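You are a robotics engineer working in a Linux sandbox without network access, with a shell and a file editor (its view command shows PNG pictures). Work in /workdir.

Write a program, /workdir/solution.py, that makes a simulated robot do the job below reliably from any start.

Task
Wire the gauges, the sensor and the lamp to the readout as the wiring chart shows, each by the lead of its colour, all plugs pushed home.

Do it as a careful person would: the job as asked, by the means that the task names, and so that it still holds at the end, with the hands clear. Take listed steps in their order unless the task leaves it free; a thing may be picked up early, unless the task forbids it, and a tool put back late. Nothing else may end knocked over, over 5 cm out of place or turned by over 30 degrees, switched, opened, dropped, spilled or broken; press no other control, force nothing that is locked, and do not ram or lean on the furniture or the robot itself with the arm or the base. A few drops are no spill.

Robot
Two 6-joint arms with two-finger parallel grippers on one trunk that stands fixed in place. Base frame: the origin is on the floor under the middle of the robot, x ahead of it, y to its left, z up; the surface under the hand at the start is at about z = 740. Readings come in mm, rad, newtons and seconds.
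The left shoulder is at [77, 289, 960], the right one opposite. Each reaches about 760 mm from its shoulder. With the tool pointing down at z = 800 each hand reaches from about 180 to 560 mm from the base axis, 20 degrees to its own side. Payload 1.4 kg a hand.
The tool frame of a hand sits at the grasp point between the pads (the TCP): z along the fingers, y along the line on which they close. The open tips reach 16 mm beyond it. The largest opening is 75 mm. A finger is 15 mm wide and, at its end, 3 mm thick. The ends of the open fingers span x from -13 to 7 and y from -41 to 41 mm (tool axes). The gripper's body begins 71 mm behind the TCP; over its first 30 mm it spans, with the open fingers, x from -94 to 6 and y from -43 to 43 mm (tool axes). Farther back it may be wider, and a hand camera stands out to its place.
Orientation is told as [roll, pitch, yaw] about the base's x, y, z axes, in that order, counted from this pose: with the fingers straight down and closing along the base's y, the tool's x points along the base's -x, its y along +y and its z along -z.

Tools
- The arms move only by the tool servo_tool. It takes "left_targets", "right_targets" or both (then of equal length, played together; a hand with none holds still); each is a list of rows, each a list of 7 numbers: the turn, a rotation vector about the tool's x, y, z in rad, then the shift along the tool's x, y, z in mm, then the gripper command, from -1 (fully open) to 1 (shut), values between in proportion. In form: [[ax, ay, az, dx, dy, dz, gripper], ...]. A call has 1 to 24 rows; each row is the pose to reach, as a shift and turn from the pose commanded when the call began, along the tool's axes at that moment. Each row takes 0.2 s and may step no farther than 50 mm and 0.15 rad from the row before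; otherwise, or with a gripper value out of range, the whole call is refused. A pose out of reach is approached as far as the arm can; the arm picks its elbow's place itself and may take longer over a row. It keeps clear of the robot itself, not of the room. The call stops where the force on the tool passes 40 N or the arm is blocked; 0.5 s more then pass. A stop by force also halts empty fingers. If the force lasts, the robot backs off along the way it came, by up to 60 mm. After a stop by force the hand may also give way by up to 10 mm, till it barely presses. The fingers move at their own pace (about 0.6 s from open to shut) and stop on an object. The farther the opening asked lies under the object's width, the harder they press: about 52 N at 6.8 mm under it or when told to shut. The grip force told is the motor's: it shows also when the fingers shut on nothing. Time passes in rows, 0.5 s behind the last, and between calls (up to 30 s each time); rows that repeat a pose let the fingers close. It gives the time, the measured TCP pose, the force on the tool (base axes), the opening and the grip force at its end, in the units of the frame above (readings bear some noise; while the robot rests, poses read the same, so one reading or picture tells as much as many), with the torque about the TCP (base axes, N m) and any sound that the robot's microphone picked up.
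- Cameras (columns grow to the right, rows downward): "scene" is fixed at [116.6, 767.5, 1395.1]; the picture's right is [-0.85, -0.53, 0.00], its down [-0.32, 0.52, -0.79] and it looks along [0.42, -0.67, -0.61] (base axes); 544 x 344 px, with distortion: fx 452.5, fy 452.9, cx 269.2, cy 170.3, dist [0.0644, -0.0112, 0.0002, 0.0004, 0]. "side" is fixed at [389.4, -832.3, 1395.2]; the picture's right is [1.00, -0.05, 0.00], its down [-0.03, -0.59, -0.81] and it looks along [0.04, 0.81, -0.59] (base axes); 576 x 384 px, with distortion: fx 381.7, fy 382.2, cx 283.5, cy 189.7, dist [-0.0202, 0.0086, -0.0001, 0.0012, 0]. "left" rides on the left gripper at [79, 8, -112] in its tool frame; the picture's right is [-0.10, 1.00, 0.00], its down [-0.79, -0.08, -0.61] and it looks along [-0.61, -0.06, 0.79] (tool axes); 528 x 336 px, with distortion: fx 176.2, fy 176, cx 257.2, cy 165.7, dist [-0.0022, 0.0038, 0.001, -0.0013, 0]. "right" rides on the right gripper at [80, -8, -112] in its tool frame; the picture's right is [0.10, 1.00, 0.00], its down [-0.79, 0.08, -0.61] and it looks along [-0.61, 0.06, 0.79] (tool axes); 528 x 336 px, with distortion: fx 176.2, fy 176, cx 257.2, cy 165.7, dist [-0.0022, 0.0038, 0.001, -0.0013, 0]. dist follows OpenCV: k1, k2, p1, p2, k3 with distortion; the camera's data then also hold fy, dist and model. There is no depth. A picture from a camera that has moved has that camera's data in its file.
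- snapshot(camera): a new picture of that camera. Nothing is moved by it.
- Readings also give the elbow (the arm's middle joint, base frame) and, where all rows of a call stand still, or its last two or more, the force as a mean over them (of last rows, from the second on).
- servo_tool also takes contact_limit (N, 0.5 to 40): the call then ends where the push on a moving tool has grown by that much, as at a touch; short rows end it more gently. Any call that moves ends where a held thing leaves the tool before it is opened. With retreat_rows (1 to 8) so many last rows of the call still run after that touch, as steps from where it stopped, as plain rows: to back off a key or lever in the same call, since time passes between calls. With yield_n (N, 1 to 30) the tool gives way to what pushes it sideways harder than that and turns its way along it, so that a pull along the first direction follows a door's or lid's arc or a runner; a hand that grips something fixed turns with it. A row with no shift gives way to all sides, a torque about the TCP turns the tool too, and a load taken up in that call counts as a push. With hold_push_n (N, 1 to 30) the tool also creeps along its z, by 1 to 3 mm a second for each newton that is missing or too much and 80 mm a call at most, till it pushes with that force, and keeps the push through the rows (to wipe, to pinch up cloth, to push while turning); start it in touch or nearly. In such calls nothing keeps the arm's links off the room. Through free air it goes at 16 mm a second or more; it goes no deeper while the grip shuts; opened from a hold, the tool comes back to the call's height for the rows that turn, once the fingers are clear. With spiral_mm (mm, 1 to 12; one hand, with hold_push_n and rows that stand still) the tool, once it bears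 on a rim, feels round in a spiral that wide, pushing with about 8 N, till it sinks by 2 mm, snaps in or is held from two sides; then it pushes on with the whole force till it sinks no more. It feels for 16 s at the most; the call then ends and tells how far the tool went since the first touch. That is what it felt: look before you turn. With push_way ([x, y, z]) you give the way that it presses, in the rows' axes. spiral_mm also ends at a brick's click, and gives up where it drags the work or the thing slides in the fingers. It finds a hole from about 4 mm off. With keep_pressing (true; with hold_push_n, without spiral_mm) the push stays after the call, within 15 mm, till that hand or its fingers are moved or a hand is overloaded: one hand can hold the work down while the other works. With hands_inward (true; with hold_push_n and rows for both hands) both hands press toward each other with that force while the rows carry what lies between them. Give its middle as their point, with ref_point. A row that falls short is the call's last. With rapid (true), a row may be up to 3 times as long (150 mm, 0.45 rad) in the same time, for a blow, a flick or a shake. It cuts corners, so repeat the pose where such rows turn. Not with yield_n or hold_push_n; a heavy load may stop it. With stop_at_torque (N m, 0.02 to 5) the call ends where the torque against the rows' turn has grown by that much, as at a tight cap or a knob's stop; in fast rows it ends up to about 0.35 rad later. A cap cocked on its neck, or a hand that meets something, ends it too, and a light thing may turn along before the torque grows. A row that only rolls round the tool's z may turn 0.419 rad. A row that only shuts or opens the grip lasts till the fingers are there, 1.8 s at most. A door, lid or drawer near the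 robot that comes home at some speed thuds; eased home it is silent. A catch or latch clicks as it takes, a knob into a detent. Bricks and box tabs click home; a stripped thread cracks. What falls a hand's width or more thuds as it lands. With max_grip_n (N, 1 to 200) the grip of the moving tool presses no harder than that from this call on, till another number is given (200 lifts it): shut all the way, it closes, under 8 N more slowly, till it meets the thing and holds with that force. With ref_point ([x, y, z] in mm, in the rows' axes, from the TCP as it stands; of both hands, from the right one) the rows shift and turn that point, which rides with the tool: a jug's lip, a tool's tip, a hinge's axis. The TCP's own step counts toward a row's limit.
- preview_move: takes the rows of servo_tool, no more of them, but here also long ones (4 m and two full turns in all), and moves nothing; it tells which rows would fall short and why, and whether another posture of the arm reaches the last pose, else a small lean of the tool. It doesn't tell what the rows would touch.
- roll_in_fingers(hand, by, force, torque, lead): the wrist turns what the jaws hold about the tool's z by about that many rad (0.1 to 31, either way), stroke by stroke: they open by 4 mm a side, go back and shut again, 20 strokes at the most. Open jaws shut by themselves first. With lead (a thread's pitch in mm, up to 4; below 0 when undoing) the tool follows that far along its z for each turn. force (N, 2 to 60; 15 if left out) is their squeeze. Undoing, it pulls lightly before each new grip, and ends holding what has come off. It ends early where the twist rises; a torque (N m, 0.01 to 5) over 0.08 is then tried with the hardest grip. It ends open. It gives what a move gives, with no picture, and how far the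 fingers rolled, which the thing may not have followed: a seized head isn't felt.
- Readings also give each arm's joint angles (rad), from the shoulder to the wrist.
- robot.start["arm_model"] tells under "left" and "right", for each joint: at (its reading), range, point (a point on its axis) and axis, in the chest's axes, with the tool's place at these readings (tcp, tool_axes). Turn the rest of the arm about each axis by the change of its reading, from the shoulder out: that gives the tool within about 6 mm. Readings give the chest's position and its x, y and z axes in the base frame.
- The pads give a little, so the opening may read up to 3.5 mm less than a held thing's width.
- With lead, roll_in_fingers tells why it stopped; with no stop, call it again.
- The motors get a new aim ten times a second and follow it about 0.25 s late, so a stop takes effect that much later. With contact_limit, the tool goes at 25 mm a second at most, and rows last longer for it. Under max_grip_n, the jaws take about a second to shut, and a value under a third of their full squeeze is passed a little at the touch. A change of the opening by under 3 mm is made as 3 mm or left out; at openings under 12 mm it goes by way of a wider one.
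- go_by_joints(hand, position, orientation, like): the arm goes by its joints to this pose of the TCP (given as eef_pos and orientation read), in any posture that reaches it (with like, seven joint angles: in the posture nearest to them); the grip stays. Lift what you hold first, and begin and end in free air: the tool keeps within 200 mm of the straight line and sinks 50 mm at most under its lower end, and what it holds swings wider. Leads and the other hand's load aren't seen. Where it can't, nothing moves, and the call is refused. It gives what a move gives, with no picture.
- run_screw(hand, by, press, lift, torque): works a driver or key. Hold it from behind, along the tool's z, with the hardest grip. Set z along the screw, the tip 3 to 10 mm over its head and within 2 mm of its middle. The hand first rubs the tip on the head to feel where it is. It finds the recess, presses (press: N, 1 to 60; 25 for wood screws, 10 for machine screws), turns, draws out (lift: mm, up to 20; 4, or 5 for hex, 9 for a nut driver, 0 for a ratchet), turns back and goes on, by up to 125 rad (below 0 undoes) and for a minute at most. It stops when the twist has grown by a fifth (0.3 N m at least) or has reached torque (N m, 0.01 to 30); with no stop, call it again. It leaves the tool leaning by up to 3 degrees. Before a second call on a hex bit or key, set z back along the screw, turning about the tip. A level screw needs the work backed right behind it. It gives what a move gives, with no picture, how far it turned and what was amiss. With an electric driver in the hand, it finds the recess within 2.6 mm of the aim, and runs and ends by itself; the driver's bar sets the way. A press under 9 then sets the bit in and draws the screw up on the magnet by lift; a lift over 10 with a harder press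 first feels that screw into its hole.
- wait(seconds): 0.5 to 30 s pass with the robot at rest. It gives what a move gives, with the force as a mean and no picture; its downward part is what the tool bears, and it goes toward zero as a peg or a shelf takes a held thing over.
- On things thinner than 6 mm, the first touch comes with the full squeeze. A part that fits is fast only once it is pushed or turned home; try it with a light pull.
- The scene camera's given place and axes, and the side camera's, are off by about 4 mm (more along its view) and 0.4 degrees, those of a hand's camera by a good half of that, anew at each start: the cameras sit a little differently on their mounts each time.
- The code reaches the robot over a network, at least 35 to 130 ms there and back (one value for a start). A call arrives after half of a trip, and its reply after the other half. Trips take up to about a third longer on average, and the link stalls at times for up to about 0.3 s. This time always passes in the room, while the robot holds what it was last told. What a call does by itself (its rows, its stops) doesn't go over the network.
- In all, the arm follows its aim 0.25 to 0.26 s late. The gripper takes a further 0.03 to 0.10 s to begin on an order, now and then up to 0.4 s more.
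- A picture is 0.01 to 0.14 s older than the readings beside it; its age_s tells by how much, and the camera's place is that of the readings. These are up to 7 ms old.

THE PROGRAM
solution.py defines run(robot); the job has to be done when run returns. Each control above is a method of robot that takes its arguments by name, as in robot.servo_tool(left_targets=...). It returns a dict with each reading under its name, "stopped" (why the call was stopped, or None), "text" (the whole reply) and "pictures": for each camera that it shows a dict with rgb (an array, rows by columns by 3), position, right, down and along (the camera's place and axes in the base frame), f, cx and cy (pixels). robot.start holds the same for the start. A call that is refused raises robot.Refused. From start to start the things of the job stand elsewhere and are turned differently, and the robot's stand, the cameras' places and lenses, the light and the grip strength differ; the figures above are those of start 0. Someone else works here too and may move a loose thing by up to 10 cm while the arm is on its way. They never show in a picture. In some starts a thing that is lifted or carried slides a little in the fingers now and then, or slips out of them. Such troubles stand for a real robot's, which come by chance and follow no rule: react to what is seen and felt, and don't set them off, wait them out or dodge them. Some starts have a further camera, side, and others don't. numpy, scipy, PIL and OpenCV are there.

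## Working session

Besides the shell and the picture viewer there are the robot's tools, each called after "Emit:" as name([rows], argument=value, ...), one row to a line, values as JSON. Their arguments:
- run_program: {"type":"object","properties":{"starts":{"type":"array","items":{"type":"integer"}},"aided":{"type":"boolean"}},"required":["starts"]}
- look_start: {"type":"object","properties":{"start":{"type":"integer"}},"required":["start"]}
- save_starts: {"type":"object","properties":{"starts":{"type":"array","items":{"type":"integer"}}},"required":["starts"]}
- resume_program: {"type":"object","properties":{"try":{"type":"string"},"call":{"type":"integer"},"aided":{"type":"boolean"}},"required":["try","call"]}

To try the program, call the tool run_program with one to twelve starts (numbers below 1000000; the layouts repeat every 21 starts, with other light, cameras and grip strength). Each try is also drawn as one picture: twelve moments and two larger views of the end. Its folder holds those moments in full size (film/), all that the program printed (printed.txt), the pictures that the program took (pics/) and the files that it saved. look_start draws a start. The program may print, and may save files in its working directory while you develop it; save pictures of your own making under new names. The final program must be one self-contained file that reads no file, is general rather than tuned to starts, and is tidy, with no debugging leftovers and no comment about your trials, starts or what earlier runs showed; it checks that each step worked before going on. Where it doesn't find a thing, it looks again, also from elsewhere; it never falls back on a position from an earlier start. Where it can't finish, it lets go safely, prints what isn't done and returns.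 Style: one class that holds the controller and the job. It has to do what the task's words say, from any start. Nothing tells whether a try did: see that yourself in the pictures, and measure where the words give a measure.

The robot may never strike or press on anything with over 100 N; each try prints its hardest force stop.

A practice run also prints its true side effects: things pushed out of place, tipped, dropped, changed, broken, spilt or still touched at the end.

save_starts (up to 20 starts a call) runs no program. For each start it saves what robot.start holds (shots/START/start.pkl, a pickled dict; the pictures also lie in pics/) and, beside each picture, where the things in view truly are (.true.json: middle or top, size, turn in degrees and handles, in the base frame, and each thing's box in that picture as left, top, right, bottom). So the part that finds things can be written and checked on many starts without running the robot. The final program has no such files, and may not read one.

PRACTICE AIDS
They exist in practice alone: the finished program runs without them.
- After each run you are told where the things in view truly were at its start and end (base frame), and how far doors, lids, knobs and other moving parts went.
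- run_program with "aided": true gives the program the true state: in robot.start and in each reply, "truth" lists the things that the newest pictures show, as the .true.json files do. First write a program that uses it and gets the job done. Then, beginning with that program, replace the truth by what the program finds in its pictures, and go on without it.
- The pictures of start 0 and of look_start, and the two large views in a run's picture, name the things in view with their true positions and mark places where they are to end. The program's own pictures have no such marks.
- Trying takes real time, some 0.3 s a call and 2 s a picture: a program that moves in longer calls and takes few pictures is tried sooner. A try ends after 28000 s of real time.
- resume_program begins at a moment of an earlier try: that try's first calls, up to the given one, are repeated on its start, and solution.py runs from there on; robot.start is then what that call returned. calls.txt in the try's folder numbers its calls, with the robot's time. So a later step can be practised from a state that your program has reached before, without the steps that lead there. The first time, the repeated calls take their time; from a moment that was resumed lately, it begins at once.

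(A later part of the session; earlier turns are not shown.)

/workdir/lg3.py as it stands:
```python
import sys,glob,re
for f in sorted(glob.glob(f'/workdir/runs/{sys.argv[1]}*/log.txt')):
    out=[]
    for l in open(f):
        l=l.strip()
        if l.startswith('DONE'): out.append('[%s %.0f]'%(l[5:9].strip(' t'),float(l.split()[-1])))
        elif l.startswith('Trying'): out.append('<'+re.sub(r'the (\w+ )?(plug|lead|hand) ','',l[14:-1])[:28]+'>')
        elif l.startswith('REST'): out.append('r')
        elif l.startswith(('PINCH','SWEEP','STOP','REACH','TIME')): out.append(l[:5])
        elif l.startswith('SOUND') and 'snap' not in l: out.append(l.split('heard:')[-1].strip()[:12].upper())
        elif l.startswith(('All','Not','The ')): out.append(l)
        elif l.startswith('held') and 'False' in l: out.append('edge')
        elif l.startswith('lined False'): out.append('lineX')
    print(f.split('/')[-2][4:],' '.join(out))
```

Emit:
run_program(starts=[42,43,44,45,46,48,49,50,52,53,54,55], aided=true)

```text
start 42: the program ran to its end; ended at 493 s after 347 calls; force stops 0; side effects: none; picture: runs/038_start42/film.png
truly, at the start (base frame, mm): yellow lead middle [444.0, 311.0, 743.0]; yellow plug middle [428.0, 198.0, 748.0], turned 58.0 degrees; yellow plug middle [358.0, 237.0, 748.0], turned 76.0 degrees; red lead middle [514.0, 450.0, 743.0]; red plug middle [587.0, 364.0, 748.0], turned 105.0 degrees; red plug middle [512.0, 337.0, 748.0], turned 125.0 degrees; blue lead middle [457.0, -418.0, 744.0]; blue plug middle [495.0, -311.0, 748.0], turned 138.0 degrees; blue plug middle [417.0, -312.0, 748.0], turned -90.0 degrees; black lead middle [597.0, -425.0, 743.0]; black plug middle [624.0, -317.0, 748.0], turned 95.0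 degrees; black plug middle [545.0, -327.0, 748.0], turned 89.0 degrees; orange lead middle [420.0, -273.0, 743.0]; orange plug middle [489.0, -186.0, 748.0], turned 74.0 degrees; orange plug middle [413.0, -162.0, 748.0], turned 79.0 degrees; rod blank carton middle [210.0, 860.0, 1122.0], turned -2.0 degrees
truly, at the end (base frame, mm): yellow lead middle [379.0, 162.0, 799.0]; yellow plug middle [382.0, 70.0, 795.0], turned -155.0 degrees; yellow plug middle [502.0, 235.0, 774.0], turned -100.0 degrees; red lead middle [385.0, 99.0, 819.0]; red plug middle [382.0, 30.0, 795.0], turned -155.0 degrees; red plug middle [502.0, 100.0, 774.0], turned 5.0 degrees; blue lead middle [453.0, -416.0, 743.0]; blue plug middle [494.0, -311.0, 748.0], turned 179.0 degrees; blue plug middle [417.0, -308.0, 748.0], turned -106.0 degrees; black lead middle [419.0, -18.0, 787.0]; black plug middle [382.0, -10.0, 797.0], turned 104.0 degrees; black plug middle [500.0, -120.0, 774.0], turned -38.0 degrees; orange lead middle [419.0, -272.0, 743.0]; orange plug middle [489.0, -186.0, 748.0], turned 50.0 degrees; orange plug middle [413.0, -162.0, 748.0], turned 62.0 degrees

start 43: the program ran to its end; ended at 480 s after 360 calls; force stops 0; side effects: none; picture: runs/038_start43/film.png
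truly, at the start (base frame, mm): yellow lead middle [360.0, 188.0, 743.0]; yellow plug middle [359.0, 74.0, 748.0], turned 66.0 degrees; yellow plug middle [284.0, 103.0, 748.0], turned 84.0 degrees; red lead middle [526.0, 358.0, 743.0]; red plug middle [589.0, 263.0, 748.0], turned 98.0 degrees; red plug middle [511.0, 245.0, 748.0], turned 118.0 degrees; blue lead middle [372.0, -532.0, 743.0]; blue plug middle [432.0, -436.0, 748.0], turned 85.0 degrees; blue plug middle [354.0, -420.0, 748.0], turned 83.0 degrees; black lead middle [734.0, -473.0, 743.0]; black plug middle [752.0, -363.0, 748.0], turned 100.0 degrees; black plug middle [674.0, -380.0, 748.0], turned 94.0 degrees; orange lead middle [428.0, -373.0, 744.0]; orange plug middle [430.0, -268.0, 748.0], turned 153.0 degrees; orange plug middle [356.0, -297.0, 748.0], turned 66.0 degrees
truly, at the end (base frame, mm): yellow lead middle [427.0, -33.0, 794.0]; yellow plug middle [382.0, -80.0, 795.0], turned 65.0 degrees; yellow plug middle [502.0, 85.0, 774.0], turned 90.0 degrees; red lead middle [420.0, -138.0, 793.0]; red plug middle [382.0, -120.0, 795.0], turned 60.0 degrees; red plug middle [502.0, -50.0, 774.0], turned 109.0 degrees; blue lead middle [371.0, -532.0, 743.0]; blue plug middle [432.0, -435.0, 748.0], turned 135.0 degrees; blue plug middle [352.0, -420.0, 748.0], turned 54.0 degrees; black lead middle [399.0, -174.0, 801.0]; black plug middle [382.0, -160.0, 797.0], turned 85.0 degrees; black plug middle [500.0, -270.0, 774.0], turned 95.0 degrees; orange lead middle [428.0, -373.0, 744.0]; orange plug middle [430.0, -268.0, 748.0], turned 154.0 degrees; orange plug middle [356.0, -297.0, 748.0], turned 72.0 degrees

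start 44: the program ran to its end; ended at 437 s after 324 calls; force stops 0; side effects: none; picture: runs/038_start44/film.png
truly, at the start (base frame, mm): yellow lead middle [360.0, 190.0, 743.0]; yellow plug middle [402.0, 85.0, 748.0], turned 88.0 degrees; yellow plug middle [322.0, 83.0, 748.0], turned 106.0 degrees; red lead middle [561.0, 359.0, 743.0]; red plug middle [559.0, 246.0, 748.0], turned 64.0 degrees; red plug middle [485.0, 275.0, 748.0], turned 84.0 degrees; blue lead middle [417.0, -540.0, 743.0]; blue plug middle [437.0, -428.0, 748.0], turned 85.0 degrees; blue plug middle [358.0, -442.0, 748.0], turned 105.0 degrees; black lead middle [534.0, -554.0, 743.0]; black plug middle [618.0, -481.0, 748.0], turned 60.0 degrees; black plug middle [548.0, -444.0, 748.0], turned 54.0 degrees; orange lead middle [452.0, -364.0, 744.0]; orange plug middle [413.0, -268.0, 748.0], turned 175.0 degrees; orange plug middle [350.0, -317.0, 748.0], turned 125.0 degrees; rod blank carton middle [210.0, 710.0, 1122.0], turned -2.0 degrees
truly, at the end (base frame, mm): yellow lead middle [421.0, -31.0, 781.0]; yellow plug middle [382.0, -80.0, 795.0], turned 65.0 degrees; yellow plug middle [502.0, 85.0, 774.0], turned 46.0 degrees; red lead middle [424.0, -136.0, 785.0]; red plug middle [382.0, -120.0, 795.0], turned 65.0 degrees; red plug middle [502.0, -50.0, 774.0], turned 160.0 degrees; blue lead middle [421.0, -540.0, 743.0]; blue plug middle [449.0, -428.0, 748.0], turned 28.0 degrees; blue plug middle [358.0, -442.0, 748.0], turned 105.0 degrees; black lead middle [395.0, -175.0, 797.0]; black plug middle [382.0, -160.0, 797.0], turned 80.0 degrees; black plug middle [499.0, -269.0, 774.0], turned -18.0 degrees; orange lead middle [452.0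, -363.0, 744.0]; orange plug middle [413.0, -268.0, 748.0], turned 127.0 degrees; orange plug middle [349.0, -315.0, 748.0], turned 140.0 degrees; wiring chart middle [794.0, -80.0, 903.0], turned -76.0 degrees

start 45: the program ran to its end; ended at 477 s after 339 calls; force stops 0; side effects: none; picture: runs/038_start45/film.png
truly, at the start (base frame, mm): yellow lead middle [491.0, 188.0, 743.0]; yellow plug middle [523.0, 76.0, 748.0], turned 85.0 degrees; yellow plug middle [444.0, 88.0, 748.0], turned 98.0 degrees; red lead middle [593.0, 348.0, 743.0]; red plug middle [606.0, 236.0, 748.0], turned 71.0 degrees; red plug middle [528.0, 255.0, 748.0], turned 62.0 degrees; blue lead middle [535.0, -464.0, 743.0]; blue plug middle [542.0, -351.0, 748.0], turned 114.0 degrees; blue plug middle [466.0, -374.0, 748.0], turned 112.0 degrees; black lead middle [681.0, -519.0, 743.0]; black plug middle [701.0, -410.0, 748.0], turned 99.0 degrees; black plug middle [623.0, -425.0, 748.0], turned 93.0 degrees; orange lead middle [380.0, -347.0, 743.0]; orange plug middle [413.0, -241.0, 748.0], turned 97.0 degrees; orange plug middle [333.0, -247.0, 748.0], turned 97.0 degrees
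truly, at the end (base frame, mm): yellow lead middle [472.0, 19.0, 779.0]; yellow plug middle [432.0, -30.0, 795.0], turned 75.0 degrees; yellow plug middle [552.0, 135.0, 774.0], turned -85.0 degrees; red lead middle [460.0, -89.0, 792.0]; red plug middle [432.0, -71.0, 795.0], turned 64.0 degrees; red plug middle [552.0, 0.0, 774.0], turned 105.0 degrees; blue lead middle [532.0, -463.0, 743.0]; blue plug middle [541.0, -350.0, 748.0], turned 178.0 degrees; blue plug middle [458.0, -374.0, 748.0], turned 104.0 degrees; black lead middle [465.0, -117.0, 795.0]; black plug middle [432.0, -110.0, 797.0], turned 90.0 degrees; black plug middle [550.0, -220.0, 774.0], turned -119.0 degrees; orange lead middle [380.0, -347.0, 743.0]; orange plug middle [413.0, -241.0, 748.0], turned 172.0 degrees; orange plug middle [333.0, -247.0, 748.0], turned 97.0 degrees; wiring chart middle [797.0, 59.0, 903.0], turned -94.0 degrees

start 46: the program ran to its end; ended at 486 s after 359 calls; force stops 1, the hardest at 40 N; side effects: none; picture: runs/038_start46/film.png
truly, at the start (base frame, mm): yellow lead middle [326.0, 310.0, 743.0]; yellow plug middle [393.0, 218.0, 748.0], turned 102.0 degrees; yellow plug middle [316.0, 197.0, 748.0], turned 120.0 degrees; red lead middle [540.0, 377.0, 743.0]; red plug middle [616.0, 293.0, 748.0], turned 107.0 degrees; red plug middle [541.0, 264.0, 748.0], turned 126.0 degrees; blue lead middle [445.0, -472.0, 746.0]; blue plug middle [508.0, -379.0, 748.0], turned 88.0 degrees; blue plug middle [430.0, -360.0, 748.0], turned 40.0 degrees; black lead middle [510.0, -560.0, 743.0]; black plug middle [561.0, -461.0, 748.0], turned 84.0 degrees; black plug middle [482.0, -453.0, 748.0], turned 77.0 degrees; orange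 lead middle [418.0, -318.0, 743.0]; orange plug middle [486.0, -221.0, 748.0], turned 48.0 degrees; orange plug middle [408.0, -240.0, 748.0], turned 180.0 degrees
truly, at the end (base frame, mm): yellow lead middle [379.0, 62.0, 800.0]; yellow plug middle [382.0, -30.0, 795.0], turned -160.0 degrees; yellow plug middle [502.0, 135.0, 774.0], turned -102.0 degrees; red lead middle [386.0, -2.0, 820.0]; red plug middle [382.0, -70.0, 795.0], turned -159.0 degrees; red plug middle [502.0, 0.0, 774.0], turned 40.0 degrees; blue lead middle [429.0, -469.0, 745.0]; blue plug middle [522.0, -394.0, 748.0], turned 99.0 degrees; blue plug middle [433.0, -358.0, 748.0], turned 67.0 degrees; black lead middle [420.0, -118.0, 787.0]; black plug middle [382.0, -110.0, 797.0], turned 90.0 degrees; black plug middle [500.0, -220.0, 774.0], turned 83.0 degrees; orange lead middle [419.0, -319.0, 743.0]; orange plug middle [486.0, -221.0, 748.0], turned 36.0 degrees; orange plug middle [411.0, -242.0, 748.0], turned -148.0 degrees; wiring chart middle [770.0, -164.0, 903.0], turned -98.0 degrees

start 48: the program ran to its end; ended at 552 s after 387 calls; force stops 0; side effects: none; picture: runs/038_start48/film.png
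truly, at the start (base frame, mm): yellow lead middle [417.0, 258.0, 743.0]; yellow plug middle [501.0, 182.0, 748.0], turned 114.0 degrees; yellow plug middle [430.0, 145.0, 748.0], turned 132.0 degrees; red lead middle [669.0, 422.0, 743.0]; red plug middle [678.0, 308.0, 748.0], turned 69.0 degrees; red plug middle [601.0, 331.0, 748.0], turned 89.0 degrees; blue lead middle [436.0, -402.0, 745.0]; blue plug middle [488.0, -296.0, 748.0], turned -96.0 degrees; blue plug middle [400.0, -296.0, 748.0], turned -49.0 degrees; black lead middle [641.0, -517.0, 743.0]; black plug middle [655.0, -407.0, 748.0], turned 102.0 degrees; black plug middle [578.0, -426.0, 748.0], turned 96.0 degrees; orange lead middle [510.0, -349.0, 743.0]; orange plug middle [518.0, -233.0, 748.0], turned 86.0 degrees; orange plug middle [439.0, -267.0, 748.0], turned 112.0 degrees
truly, at the end (base frame, mm): yellow lead middle [471.0, 69.0, 781.0]; yellow plug middle [432.0, 20.0, 795.0], turned 80.0 degrees; yellow plug middle [552.0, 185.0, 774.0], turned 76.0 degrees; red lead middle [478.0, -36.0, 804.0]; red plug middle [432.0, -20.0, 795.0], turned 60.0 degrees; red plug middle [552.0, 50.0, 774.0], turned -141.0 degrees; blue lead middle [437.0, -402.0, 745.0]; blue plug middle [489.0, -295.0, 748.0], turned -96.0 degrees; blue plug middle [396.0, -297.0, 748.0], turned -4.0 degrees; black lead middle [445.0, -75.0, 797.0]; black plug middle [432.0, -60.0, 797.0], turned 95.0 degrees; black plug middle [550.0, -170.0, 774.0], turned -169.0 degrees; orange lead middle [510.0, -348.0, 743.0]; orange plug middle [518.0, -233.0, 748.0], turned 79.0 degrees; orange plug middle [436.0, -267.0, 748.0], turned 120.0 degrees

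start 49: the program ran to its end; ended at 450 s after 308 calls; force stops 0; side effects: none; picture: runs/038_start49/film.png
truly, at the start (base frame, mm): yellow lead middle [360.0, 313.0, 744.0]; yellow plug middle [370.0, 198.0, 748.0], turned 62.0 degrees; yellow plug middle [295.0, 225.0, 748.0], turned 102.0 degrees; red lead middle [438.0, 428.0, 743.0]; red plug middle [497.0, 331.0, 748.0], turned 89.0 degrees; red plug middle [418.0, 316.0, 748.0], turned 120.0 degrees; blue lead middle [485.0, -488.0, 743.0]; blue plug middle [511.0, -377.0, 748.0], turned 105.0 degrees; blue plug middle [432.0, -388.0, 748.0], turned 103.0 degrees; black lead middle [587.0, -451.0, 743.0]; black plug middle [627.0, -347.0, 748.0], turned 86.0 degrees; black plug middle [547.0, -347.0, 748.0], turned 82.0 degrees; orange lead middle [353.0, -345.0, 743.0]; orange plug middle [373.0, -236.0, 748.0], turned 103.0 degrees; orange plug middle [294.0, -251.0, 748.0], turned 103.0 degrees
truly, at the end (base frame, mm): yellow lead middle [422.0, 67.0, 783.0]; yellow plug middle [382.0, 20.0, 795.0], turned 75.0 degrees; yellow plug middle [502.0, 185.0, 774.0], turned 79.0 degrees; red lead middle [410.0, -39.0, 793.0]; red plug middle [382.0, -20.0, 795.0], turned 66.0 degrees; red plug middle [502.0, 50.0, 774.0], turned -93.0 degrees; blue lead middle [484.0, -487.0, 743.0]; blue plug middle [508.0, -376.0, 748.0], turned 156.0 degrees; blue plug middle [432.0, -388.0, 748.0], turned 105.0 degrees; black lead middle [414.0, -68.0, 794.0]; black plug middle [382.0, -60.0, 797.0], turned 95.0 degrees; black plug middle [499.0, -170.0, 774.0], turned 60.0 degrees; orange lead middle [353.0, -345.0, 743.0]; orange plug middle [373.0, -236.0, 748.0], turned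 124.0 degrees; orange plug middle [294.0, -251.0, 748.0], turned 91.0 degrees; wiring chart middle [745.0, -135.0, 903.0], turned -87.0 degrees

start 50: the program ran to its end; ended at 425 s after 305 calls; force stops 0; side effects: none; picture: runs/038_start50/film.png
truly, at the start (base frame, mm): yellow lead middle [386.0, 317.0, 743.0]; yellow plug middle [382.0, 204.0, 748.0], turned 64.0 degrees; yellow plug middle [308.0, 235.0, 748.0], turned 82.0 degrees; red lead middle [613.0, 402.0, 743.0]; red plug middle [652.0, 296.0, 748.0], turned 85.0 degrees; red plug middle [572.0, 297.0, 748.0], turned 104.0 degrees; blue lead middle [423.0, -477.0, 743.0]; blue plug middle [494.0, -388.0, 748.0], turned 80.0 degrees; blue plug middle [417.0, -363.0, 748.0], turned 77.0 degrees; black lead middle [598.0, -444.0, 743.0]; black plug middle [687.0, -377.0, 748.0], turned 57.0 degrees; black plug middle [619.0, -335.0, 748.0], turned 51.0 degrees; orange lead middle [304.0, -315.0, 743.0]; orange plug middle [364.0, -221.0, 748.0], turned 81.0 degrees; orange plug middle [285.0, -206.0, 748.0], turned 82.0 degrees
truly, at the end (base frame, mm): yellow lead middle [379.0, 112.0, 801.0]; yellow plug middle [382.0, 20.0, 795.0], turned -155.0 degrees; yellow plug middle [502.0, 185.0, 774.0], turned -96.0 degrees; red lead middle [385.0, 48.0, 819.0]; red plug middle [382.0, -20.0, 795.0], turned -159.0 degrees; red plug middle [502.0, 50.0, 774.0], turned 71.0 degrees; blue lead middle [423.0, -475.0, 743.0]; blue plug middle [494.0, -388.0, 748.0], turned 135.0 degrees; blue plug middle [417.0, -361.0, 748.0], turned 109.0 degrees; black lead middle [418.0, -69.0, 789.0]; black plug middle [382.0, -61.0, 797.0], turned 95.0 degrees; black plug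 middle [499.0, -170.0, 775.0], turned -177.0 degrees; orange lead middle [305.0, -315.0, 743.0]; orange plug middle [371.0, -223.0, 748.0], turned -18.0 degrees; orange plug middle [285.0, -206.0, 748.0], turned 82.0 degrees; wiring chart middle [808.0, 30.0, 903.0], turned -94.0 degrees

start 52: the program ran to its end; ended at 474 s after 329 calls; force stops 1, the hardest at 40 N; side effects: none; picture: runs/038_start52/film.png
truly, at the start (base frame, mm): yellow lead middle [295.0, 254.0, 743.0]; yellow plug middle [391.0, 193.0, 748.0], turned 124.0 degrees; yellow plug middle [327.0, 145.0, 748.0], turned 139.0 degrees; red lead middle [475.0, 346.0, 743.0]; red plug middle [562.0, 273.0, 748.0], turned 115.0 degrees; red plug middle [492.0, 233.0, 748.0], turned 134.0 degrees; blue lead middle [476.0, -522.0, 743.0]; blue plug middle [488.0, -409.0, 748.0], turned 112.0 degrees; blue plug middle [410.0, -429.0, 748.0], turned 128.0 degrees; black lead middle [678.0, -503.0, 743.0]; black plug middle [674.0, -391.0, 748.0], turned 111.0 degrees; black plug middle [601.0, -422.0, 748.0], turned 105.0 degrees; orange lead middle [363.0, -371.0, 743.0]; orange plug middle [395.0, -262.0, 748.0], turned 96.0 degrees; orange plug middle [315.0, -274.0, 748.0], turned 101.0 degrees
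truly, at the end (base frame, mm): yellow lead middle [422.0, 17.0, 781.0]; yellow plug middle [382.0, -30.0, 795.0], turned 70.0 degrees; yellow plug middle [502.0, 134.0, 774.0], turned 39.0 degrees; red lead middle [426.0, -87.0, 802.0]; red plug middle [382.0, -70.0, 795.0], turned 65.0 degrees; red plug middle [502.0, 0.0, 774.0], turned -76.0 degrees; blue lead middle [467.0, -523.0, 743.0]; blue plug middle [487.0, -408.0, 748.0], turned 176.0 degrees; blue plug middle [394.0, -433.0, 748.0], turned 17.0 degrees; black lead middle [393.0, -126.0, 795.0]; black plug middle [382.0, -110.0, 797.0], turned 90.0 degrees; black plug middle [499.0, -219.0, 774.0], turned -55.0 degrees; orange lead middle [356.0, -366.0, 743.0]; orange plug middle [394.0, -263.0, 748.0], turned 84.0 degrees; orange plug middle [348.0, -267.0, 748.0], turned -81.0 degrees; wiring chart middle [756.0, -111.0, 903.0], turned -101.0 degrees

start 53: the program ran to its end; ended at 517 s after 389 calls; force stops 0; side effects: none; picture: runs/038_start53/film.png
truly, at the start (base frame, mm): yellow lead middle [395.0, 325.0, 743.0]; yellow plug middle [394.0, 211.0, 748.0], turned 66.0 degrees; yellow plug middle [319.0, 240.0, 748.0], turned 83.0 degrees; red lead middle [545.0, 430.0, 743.0]; red plug middle [587.0, 324.0, 748.0], turned 86.0 degrees; red plug middle [507.0, 323.0, 748.0], turned 106.0 degrees; blue lead middle [396.0, -424.0, 743.0]; blue plug middle [434.0, -316.0, 748.0], turned 99.0 degrees; blue plug middle [354.0, -318.0, 748.0], turned 103.0 degrees; black lead middle [543.0, -479.0, 743.0]; black plug middle [582.0, -374.0, 748.0], turned 89.0 degrees; black plug middle [502.0, -375.0, 748.0], turned 83.0 degrees; orange lead middle [299.0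, -313.0, 743.0]; orange plug middle [371.0, -226.0, 748.0], turned 60.0 degrees; orange plug middle [294.0, -204.0, 748.0], turned 76.0 degrees
truly, at the end (base frame, mm): yellow lead middle [343.0, 75.0, 797.0]; yellow plug middle [332.0, 20.0, 795.0], turned 70.0 degrees; yellow plug middle [452.0, 185.0, 774.0], turned 48.0 degrees; red lead middle [343.0, -30.0, 800.0]; red plug middle [332.0, -20.0, 795.0], turned 60.0 degrees; red plug middle [452.0, 50.0, 774.0], turned 83.0 degrees; blue lead middle [408.0, -423.0, 743.0]; blue plug middle [434.0, -316.0, 748.0], turned -159.0 degrees; blue plug middle [358.0, -319.0, 748.0], turned 69.0 degrees; black lead middle [373.0, -67.0, 789.0]; black plug middle [332.0, -60.0, 797.0], turned 98.0 degrees; black plug middle [450.0, -170.0, 774.0], turned -130.0 degrees; orange lead middle [299.0, -313.0, 743.0]; orange plug middle [371.0, -226.0, 748.0], turned 57.0 degrees; orange plug middle [294.0, -204.0, 748.0], turned 59.0 degrees

start 54: the program ran to its end; ended at 472 s after 335 calls; force stops 0; side effects: none; picture: runs/038_start54/film.png
truly, at the start (base frame, mm): yellow lead middle [451.0, 396.0, 743.0]; yellow plug middle [434.0, 284.0, 748.0], turned 57.0 degrees; yellow plug middle [364.0, 323.0, 748.0], turned 75.0 degrees; red lead middle [580.0, 548.0, 743.0]; red plug middle [551.0, 438.0, 748.0], turned 50.0 degrees; red plug middle [485.0, 485.0, 748.0], turned 69.0 degrees; blue lead middle [462.0, -386.0, 743.0]; blue plug middle [501.0, -280.0, 748.0], turned 98.0 degrees; blue plug middle [421.0, -281.0, 748.0], turned 96.0 degrees; black lead middle [632.0, -384.0, 743.0]; black plug middle [641.0, -273.0, 748.0], turned 105.0 degrees; black plug middle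 [564.0, -296.0, 748.0], turned 99.0 degrees; orange lead middle [413.0, -259.0, 743.0]; orange plug middle [463.0, -160.0, 748.0], turned 87.0 degrees; orange plug middle [384.0, -152.0, 748.0], turned 87.0 degrees
truly, at the end (base frame, mm): yellow lead middle [380.0, 213.0, 802.0]; yellow plug middle [382.0, 120.0, 795.0], turned -155.0 degrees; yellow plug middle [502.0, 285.0, 774.0], turned 149.0 degrees; red lead middle [387.0, 150.0, 821.0]; red plug middle [382.0, 80.0, 795.0], turned -154.0 degrees; red plug middle [502.0, 150.0, 774.0], turned -26.0 degrees; blue lead middle [456.0, -384.0, 743.0]; blue plug middle [500.0, -279.0, 748.0], turned 155.0 degrees; blue plug middle [421.0, -277.0, 748.0], turned 104.0 degrees; black lead middle [395.0, 25.0, 799.0]; black plug middle [382.0, 40.0, 797.0], turned 110.0 degrees; black plug middle [500.0, -70.0, 774.0], turned 60.0 degrees; orange lead middle [413.0, -259.0, 743.0]; orange plug middle [463.0, -160.0, 748.0], turned 86.0 degrees; orange plug middle [384.0, -152.0, 748.0], turned 83.0 degrees; wiring chart middle [757.0, 4.0, 903.0], turned -85.0 degrees

start 55: the program ran to its end; ended at 531 s after 378 calls; force stops 0; side effects: none; picture: runs/038_start55/film.png
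truly, at the start (base frame, mm): yellow lead middle [393.0, 276.0, 744.0]; yellow plug middle [429.0, 165.0, 748.0], turned 86.0 degrees; yellow plug middle [350.0, 176.0, 748.0], turned 115.0 degrees; red lead middle [467.0, 376.0, 743.0]; red plug middle [528.0, 280.0, 748.0], turned 91.0 degrees; red plug middle [450.0, 264.0, 748.0], turned 119.0 degrees; blue lead middle [454.0, -475.0, 743.0]; blue plug middle [482.0, -365.0, 748.0], turned 104.0 degrees; blue plug middle [402.0, -374.0, 748.0], turned 102.0 degrees; black lead middle [550.0, -526.0, 743.0]; black plug middle [609.0, -432.0, 748.0], turned 77.0 degrees; black plug middle [531.0, -417.0, 748.0], turned 71.0 degrees; orange lead middle [469.0, -332.0, 743.0]; orange plug middle [470.0, -221.0, 748.0], turned 113.0 degrees; orange plug middle [395.0, -249.0, 748.0], turned 113.0 degrees
truly, at the end (base frame, mm): yellow lead middle [482.0, 17.0, 796.0]; yellow plug middle [432.0, -30.0, 795.0], turned 75.0 degrees; yellow plug middle [552.0, 135.0, 774.0], turned -92.0 degrees; red lead middle [476.0, -87.0, 807.0]; red plug middle [432.0, -70.0, 795.0], turned 61.0 degrees; red plug middle [552.0, 0.0, 774.0], turned 159.0 degrees; blue lead middle [451.0, -475.0, 743.0]; blue plug middle [481.0, -365.0, 748.0], turned 112.0 degrees; blue plug middle [402.0, -374.0, 748.0], turned 47.0 degrees; black lead middle [448.0, -126.0, 801.0]; black plug middle [432.0, -110.0, 797.0], turned 90.0 degrees; black plug middle [550.0, -220.0, 774.0], turned -133.0 degrees; orange lead middle [469.0, -332.0, 743.0]; orange plug middle [470.0, -221.0, 748.0], turned 114.0 degrees; orange plug middle [395.0, -249.0, 748.0], turned 89.0 degrees; wiring chart middle [834.0, -147.0, 903.0], turned -103.0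 degrees
```

```bash
cd /workdir; python lg3.py 038 | cut -c1-260; cat t73.py; for s in 42 43 44 45 46 48 49 50 52 53 54 55; do echo $s $(grep -E "^variant|VIA|^AFTER" runs/038_start$s/printed.txt | tr '\n' ' '); done
```

```text
start42 <sits badly in the fingers> r [heig 140] [2 206] [micr 289] [3 351] [sens 433] [TRIG 492]
start43 [micr 81] [3 143] [heig 219] [2 280] PINCH r [sens 416] [TRIG 479]
start44 [micr 82] [3 144] [heig 218] [2 278] [sens 353] <the fingers missed the black> [TRIG 436]
start45 [micr 84] [3 150] [heig 226] [2 294] PINCH r [sens 411] [TRIG 475]
start46 [heig 78] [2 137] [micr 214] [3 274] STOP  <the fingers missed the black> <the fingers missed the black> r [sens 427] [TRIG 485]
start48 <there is no room round the r> r [micr 126] [3 188] [heig 265] [2 328] r [sens 450] r [TRIG 551]
start49 [micr 86] [3 152] [heig 234] [2 303] [sens 382] [TRIG 448]
start50 [heig 82] [2 144] [micr 224] [3 287] [sens 367] [TRIG 423]
start52 [micr 83] [3 148] [heig 224] STOP  [2 288] PINCH r [sens 409] [TRIG 473]
start53 [micr 87] <there is no room for at sock> r <there is no room round the r> [3 198] [heig 313] [2 376] [sens 454] [TRIG 515]
start54 [heig 83] [2 148] r <there is no room round the r> [micr 273] [3 334] [sens 414] [TRIG 471]
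start55 <sits badly in the fingers> r [micr 143] [3 205] POP [heig 325] [2 388] [sens 466] [TRIG 530]
import sys; from harness import *; import util
ims=[]; name=sys.argv[2]
for d in sorted(glob.glob(f'runs/{sys.argv[1]}*')):
    run=d.split('/')[-1]; L=[l.strip() for l in open(d+'/log.txt')]
    i=next((i for i,l in enumerate(L) if l.startswith(f'socket {name} ')),None)
    if i is None: continue
    k=next((int(m.split()[1]) for m in L[i:] if m.startswith('check')),None)
    if k is None: continue
    v=getlook(run,k)['view']
    xs,ys=np.meshgrid(np.arange(-60,175,1.),np.arange(-190,190,1.)); g=np.stack([xs,ys,0*xs+41],-1)
    im=sample(v.rgb,v.project(g)); im=(255*(im/255)**.7).astype(np.uint8).transpose(1,0,2)[::-1,::-1].copy()
    for x,y,z in READOUT_SOCKETS.values(): cv2.circle(im,(189-y,174-x),4,(0,255,0),1)
    ims.append(util.lab(im,f'{run[-2:]} {k} {L[i][7:]}'))
util.save(sys.argv[3],util.grid(ims,4))
42
43
44
45
46
48
49
50
52
53
54
55
```

```bash
cd /workdir; cat src/00_head.py
```

```text
"""Wire the gauges, the sensor and the lamp to the readout.

All planning is done in the bench frame: its origin is on the table under the middle of the
readout, x points at the instruments and z up.  Lengths are in mm, poses are 4 x 4 matrices.
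A plug's frame sits in the middle of its body, with z along the pin and y across the fingers.
"""
from contextlib import suppress
from dataclasses import dataclass, replace
from itertools import islice, product

import cv2
import numpy as np
from scipy.spatial.transform import Rotation

HANDS = ("left", "right")
SIDE = {"left": 1, "right": -1}
JOINTS = [0, 1, 3, 4, 5, 6]                     # the readings carry one dummy joint
STIFFNESS = np.array([330e3, 400e3, 300e3, 16e3, 15e3, 15e3])      # N mm / rad
FLEX = 0.11                                     # the links bend by this share of what the joints give
TABLE_HEIGHT = 740.0
FULL_OPENING = 75.0

# Housings as x0, x1, y0, y1, height.
HOUSINGS = {
    "readout": (-52, 52, -110, 110, 41),
    "height gauge": (165, 275, 155, 255, 64),
    "micrometer": (165, 255, 15, 125, 64),
    "ring gauge": (165, 255, -95, -15, 64),
    "sensor": (165, 235, -180, -120, 64),
    "lamp": (165, 235, -265, -205, 64),
}
HOUSING_ROUNDING = 3.0
DISPLAY = (-42, -14, -22, 98)
# What stands on the housings, and the room that the chart takes.
FITTINGS = ((205, 268, 175, 235, 200), (205, 245, -15, 118, 112), (200, 252, -82, -28, 86),
            (202, 226, -176, -124, 110), (190, 236, -258, -212, 184))
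CHART_ROOM = (310, 600, -215, 345, 330)
TABLE = (-105, 595, -600, 600)
SHELF = (-200, 162, -440, 440, 800, 875)        # the robot's own, in the base frame

DEVICE_SOCKETS = {name: (165, (box[2] + box[3]) / 2, 34)
                  for name, box in HOUSINGS.items() if name != "readout"}
READOUT_SOCKETS = {name: (30, y, 41)
                   for name, y in zip(("1", "2", "3", "TRIG", "OUT"), (80, 40, 0, -40, -80))}
SOCKETS = {**DEVICE_SOCKETS, **READOUT_SOCKETS}
WIDE_SOCKETS = ("sensor", "lamp", "TRIG", "OUT")

# The wiring chart, in an order that leaves each hand room beside the plugs that are already in.
WIRING = {"left": (("red", "micrometer", "3"), ("yellow", "height gauge", "2")),
          "right": (("black", "sensor", "TRIG"), ("blue", "ring gauge", "1"), ("orange", "lamp", "OUT"))}

HUES = {"red": 2, "orange": 24.5, "yellow": 48, "blue": 221, "green": 135}
PIN_LENGTH = {"yellow": 14, "red": 14, "blue": 14, "black": 10, "orange": 10}
PLUG_HALF = np.array([8.0, 8.0, 16.0])
PLUG_ROUNDING = 3.0
PLUG_WIDTHS = (12.5, 22)                        # between the fingers, flat or on edge
FLAT_WIDTH = 16.8
SLEEVE_RADIUS = 5.0
FINGERTIPS = np.array([(5.5, 0, 16), (-6, 0, 16)])      # the corners of the fingers' ends
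GRIP_POINT = np.array([-3.0, 0.0, 9.0])         # the middle of the pads' hold on a plug
LEAD_RADIUS = 2.5
HOVER = 65
ROOM_TO_PLUG = 2
THINNEST = 0.6                                  # fingers closer than this hold nothing
PUSHES = (10, 14, 18, 22, 26, 30)
USUAL_PUSH = 22                                 # a plug that needs more has something under it,
SPRING_BACK = 1.9                               # and so has one that stays this far out
# Strokes that wipe cables from round a socket of the readout: forward, outward.
SWEEPS = ((0, 50), (36, 6), (-30, 10), (25, 40))
ROCKING = np.radians(3)
REGRIP_ROLL = np.radians(22)
BESIDE = (0, 9)
LEAD_SPAN = 280
CRANE_HEIGHT = 400                              # from here a lead hangs free of the table,
OVERHANG = 80                                   # with its far end this much behind the held plug
ARCHES = (80, 170)                              # how far aside and how high a wired lead may stand
ATTEMPTS = 24                                   # for one lead
SEARCH = ((0, 0), (3, 0), (-3, 0), (1.5, 2.6), (-1.5, -2.6), (-1.5, 2.6), (1.5, -2.6), (6, 0), (-6, 0))
GRASP_OPENING = 30
RELEASE_OPENING = 25
# Ways to take a lying plug, as the tool's tilt and its turn from the pin's heading.
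FOR_DEVICE = [(40, 0), (35, 0), (40, 15), (40, -15), (40, 30), (40, -30)]
FOR_READOUT = [(47, 0), (44, 0), (46, 15), (46, -15), (46, 30), (46, -30)]
FROM_BEHIND = [(tilt, 0) for tilt in (25, 15, 5)]
FROM_AHEAD = [(tilt, 180) for tilt in (15, 30, 0, 40, -15)]
ASKEW = [(tilt, yaw) for yaw in (25, -25, 45, -45) for tilt in (20, 35, 45)]
CABLE_WAYS = [(tilt, side * yaw) for yaws, tilts in (((0, 180), (20, 30, 8)), ((25, 155), (20, 30)),
                                                     ((0, 180, 25, 155, 45, 135, 62, 118), (44,)))
              for yaw in yaws for side in (1, -1)[:1 + bool(yaw % 180)] for tilt in tilts]
# Where the left hand looks over the table from: x, y, z, heading, tilt.
VIEWPOINTS = ((50, 290, 160, 0, 0), (90, 290, 160, -50, 5), (-30, 370, 110, 0, 5), (200, 370, 150, -10, 10),
              (30, 130, 170, 50, 0), (90, 450, 110, -50, 5))
CHECKPOINTS = ((30, 110, 210, 0, 15), VIEWPOINTS[0])
REGISTER_TRIES = 5
MAP_STEP = 2.5
MAP_SHAPE = (481, 281)
# Stretches of an open finger's outline as its camera sees it.
FINGER_EDGES = np.array([[(-21.2, 37.5, -3.7), (-7.5, 37.5, 12.9)],
                         [(-5, 37.5, 15.3), (3, 37.5, 16)], [(5, 41.2, 14), (5, 44.9, -6)]])


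class Trouble(Exception):
    """A step did not work out; the job may try it again, knowing of these plugs on the table."""

    def __init__(self, message, plugs=()):
        super().__init__(message)
        self.plugs = list(plugs)


# ---------------------------------------------------------------- geometry

def pose(rotation=np.eye(3), position=(0, 0, 0)):
    result = np.eye(4)
    result[:3, :3], result[:3, 3] = rotation, position
    return result


def shift(x, y=None, z=None):
    return pose(position=x if y is None else (x, y, z))


def turn(vector):
    return pose(cv2.Rodrigues(np.asarray(vector, float))[0])


def screw(twist):
    """The pose for a shift (mm) and a rotation vector (rad), given as six numbers."""
    return shift(twist[:3]) @ turn(twist[3:])


def twist_of(frame):
    return np.r_[frame[:3, 3], cv2.Rodrigues(frame[:3, :3])[0].ravel()]


def inverse(frame):
    return pose(frame[:3, :3].T, -frame[:3, :3].T @ frame[:3, 3])


def carry(frame, points):
    return np.asarray(points, float) @ frame[:3, :3].T + frame[:3, 3]


def unit(vectors):
    return vectors / (np.linalg.norm(vectors, axis=-1, keepdims=True) + 1e-12)


def nearest_rotation(matrix):
    u, _, vt = np.linalg.svd(np.asarray(matrix, float))
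    return u @ vt


def tool_pose(position, heading=0.0, tilt=0.0):
    """Fingers down, then leaning forward by tilt, the whole turned to heading (degrees)."""
    return (shift(position) @ turn([0, 0, np.radians(heading)])
            @ turn([0, np.radians(180 - tilt), 0]))


def lying_plug(x, y, heading):
    return tool_pose((x, y, PLUG_HALF[0]), heading, 90)


def heading_of(frame):
    return np.degrees(np.arctan2(-frame[0, 1], frame[1, 1]))


def unrolled(plug):
    """The plug turned about its pin till its sides are upright."""
    return tool_pose(plug[:3, 3], bearing(plug[:2, 2]), np.degrees(np.arccos(-plug[2, 2])))


def roll_of(plug):
    """How far (degrees, 45 at the most) a plug is turned about its pin from lying flat."""
    return (bearing((inverse(unrolled(plug)) @ plug)[:2, 0]) + 45) % 90 - 45


def bearing(way):
    return np.degrees(np.arctan2(way[1], way[0]))


def wrap(degrees):
    return (degrees + 180) % 360 - 180


def sizes(millimetres, degrees):
    """Six numbers to scale a twist by, from one or three lengths and one or three angles."""
    return np.r_[np.ones(3) * millimetres, np.radians(np.ones(3) * degrees)]


def nudge(frame, twist):
    """The frame shifted, and turned about its own origin, in the outer axes."""
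    return pose(turn(twist[3:])[:3, :3] @ frame[:3, :3], frame[:3, 3] + twist[:3])


def difference(frame, other):
    """The nudge that takes `other` to `frame`."""
    return np.r_[frame[:3, 3] - other[:3, 3], twist_of(frame @ inverse(other))[3:]]


def between(start, end, millimetres, radians):
    """Poses on the straight way to `end`, no farther apart than this."""
    way = difference(end, start)
    count = int(max(np.linalg.norm(way[:3]) / millimetres, np.linalg.norm(way[3:]) / radians)) + 1
    return [nudge(start, way * k / count) for k in range(1, count + 1)]


def apart(frame, other):
    return np.linalg.norm(frame[:2, 3] - other[:2, 3])


def pin_angle(held):
    """How far (degrees) a held plug's pin is turned from the fingers toward the camera."""
    return np.degrees(np.arctan2(held[0, 2], held[2, 2]))


def opening_for(way):
    """The fingers need more room round what lies askew between them."""
    return min(GRASP_OPENING + 0.35 * abs(wrap(2 * way[1])), FULL_OPENING)


def pin_tip(colour):
    return shift(0, 0, PLUG_HALF[2] + PIN_LENGTH[colour])


def squared(held):
    """A plug's pose in the tool frame once the fingers have centred and aligned it."""
    return shift(held[0, 3], 0, held[2, 3]) @ turn([0, np.radians(pin_angle(held)), 0])


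def box_limits(boxes, floor=0):
    """Lower and upper corners of boxes that stand on the table, or at this height."""
    boxes = np.array(list(boxes), float)
    return np.c_[boxes[:, [0, 2]], np.full(len(boxes), floor)], boxes[:, [1, 3, 4]]


def box_distance(points, low, high):
    """From each point to the nearest box; below zero inside one."""
    gap = np.maximum(low - points[..., None, :], points[..., None, :] - high)
    return (np.linalg.norm(np.maximum(gap, 0), axis=-1) + np.minimum(gap.max(-1), 0)).min(-1)


def hidden(points, eye, low, high):
    """Which points lie behind or inside one of the boxes, seen from the eye."""
    way = (eye - points)[..., None, :] + 1e-9
    a, b = (low - points[..., None, :]) / way, (high - points[..., None, :]) / way
    enter, leave = np.minimum(a, b).max(-1), np.maximum(a, b).min(-1)
    return ((leave > np.maximum(enter, 0)) & (enter < 1)).any(-1)


def box_outline(centre, half, rounding, eye, spacing):
    """Points and directions on the edges that the eye sees of a rounded box.

    The third result tells which of them are on its silhouette.
    """
    points, ways, outer = [], [], []
    for axis in range(3):
        a, b = (axis + 1) % 3, (axis + 2) % 3
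        reach = half[axis] - rounding - 0.5
        steps = np.linspace(-reach, reach, max(3, int(2 * reach / spacing)))
        for sign_a, sign_b in ((1, 1), (1, -1), (-1, 1), (-1, -1)):
            out = np.zeros(3)
            out[a], out[b] = sign_a, sign_b
            core = centre + out * (half - rounding)
            facing = (eye - core) * out
            seen = int(facing[a] > rounding) + int(facing[b] > rounding)
            if not seen:
                continue
            way = np.eye(3)[axis]
            normal = unit(out if seen == 2 else np.cross(way, eye - core))
            normal = normal * np.sign(normal @ out)
            points += [core + rounding * normal + s * way for s in steps]
            ways += [way] * len(steps)
            outer += [seen == 1] * len(steps)
    return np.array(points), np.array(ways), np.array(outer)


def hand_spheres(opening):
    """Spheres (x, y, z, radius) that wrap the gripper and its camera, in the tool frame."""
    gap = opening / 2
    finger = [(2, 1.5, 13, 3.5), (-4, 1.5, 13, 3.5), (1, 3, 2, 6), (-12, 3, 1, 6), (-3, 6, -16, 10),
              (-23, 5, -16, 9), (-8, 10, -42, 15), (-42, 9, -38, 13), (-66, 8, -50, 10),
              (-87, 6, -58, 8)]
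    fingers = [(x, side * (gap + y), z, r) for x, y, z, r in finger for side in (1, -1)]
    body = [(x, y, -76, 16) for x in (-10, -44, -78) for y in (-30, 0, 30)]
    body += [(-44, 0, z, 33) for z in (-105, -140, -175)]
    camera = [(x, 0, -120, 8) for x in (5, 25, 45, 62)] + [(86, 0, -120, 21)]
    return np.array(fingers + body + camera, float)


def hand_hulls(opening):
    """The corners of the two fingers and of their rail, in the tool frame."""
    finger = np.array([(7, 0, 16), (7, 4, 16), (-7, 0, 16), (-7, 4, 16), (6, 0, -62), (6, 28, -55),
                       (6, 28, -86), (-90, 0, -58), (-90, 22, -58)]) + (0, opening / 2, 0)
    return finger, finger * (1, -1, 1), np.array(list(product((6, -90), (46, -46), (-57, -100))))


@dataclass
class Chain:
    """An arm's joints, as axes in space at the angles `rest`."""

    rest: np.ndarray
    limits: np.ndarray
    points: np.ndarray
    axes: np.ndarray
    tool: np.ndarray

    @classmethod
    def of(cls, model, chest):
        rest, limits, points, axes = (np.array(model[key], float)[JOINTS]
                                      for key in ("at", "range", "point", "axis"))
        tool = pose(nearest_rotation(np.transpose(model["tool_axes"])), model["tcp"])
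        return cls(rest, limits, carry(chest, points), unit(axes) @ chest[:3, :3].T, chest @ tool)

    def links(self, angles):
        """The tool's pose, and each joint's point and axis."""
        frame, points, axes = np.eye(4), [], []
        for point, axis, angle in zip(self.points, self.axes, angles - self.rest):
            points.append(frame[:3, :3] @ point + frame[:3, 3])
            axes.append(frame[:3, :3] @ axis)
            rotation = cv2.Rodrigues(axis * angle)[0]
            frame = frame @ pose(rotation, point - rotation @ point)
        return frame @ self.tool, np.array(points), np.array(axes)

    def jacobian(self, angles):
        tool, points, axes = self.links(angles)
        return tool, np.vstack([np.cross(axes, tool[:3, 3] - points).T, axes.T])

    def solve(self, goal, seed=None):
        """Joint angles for a tool pose, or None if the arm cannot take it."""
        if seed is None:
            offset = goal[:3, 3] - self.points[0]
            azimuth = np.arctan2(offset[1], offset[0])
            roll = (np.radians(heading_of(goal)) - azimuth + np.pi) % (2 * np.pi) - np.pi
            seed = np.array([azimuth * self.axes[0, 2], 0.7, 1.5, 0.5, np.pi / 2,
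                             -np.clip(roll, -1.6, 1.6) * self.axes[0, 2]])
        weights = np.array([1, 1, 1, 200, 200, 200.0])
        angles = seed
        for _ in range(25):
            tool, jacobian = self.jacobian(angles)
            error = weights * difference(goal, tool)
            if np.abs(error).max() < 0.05:
                return angles
            jacobian = jacobian * weights[:, None]
            step = np.linalg.solve(jacobian.T @ jacobian + 25 * np.eye(6), jacobian.T @ error)
            angles = np.clip(angles + step * min(1, 0.5 / np.abs(step).max()), *self.limits.T)
        return None

    def slack(self, angles):
        """How far (degrees) the nearest joint is from its stop."""
        return np.degrees(np.minimum(angles - self.limits[:, 0], self.limits[:, 1] - angles).min())

    def spheres(self, angles, opening):
        """Spheres round the hand, the wrist's motor and the forearm."""
        tool, points, axes = self.links(angles)
        hand = hand_spheres(opening)
        hand[:, :3] = carry(tool, hand[:, :3])
        out = axes[4] * np.sign(axes[4] @ (points[4] - points[5]))
        rim = np.array([np.cos(a) * axes[3] + np.sin(a) * np.cross(out, axes[3]) for a in np.arange(8) * np.pi / 4])
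        motor = [(*(points[4] + 20 * out), 32)] + [(*(points[4] + 42 * out + 21 * way), 11) for way in rim]
        arm = [(*(points[3] + points[4]) / 2, 38)]
        arm += [(*(points[3] + s * (points[2] - points[3])), 42) for s in np.linspace(0, 1, 6)]
        return np.vstack([hand, motor, arm])
```

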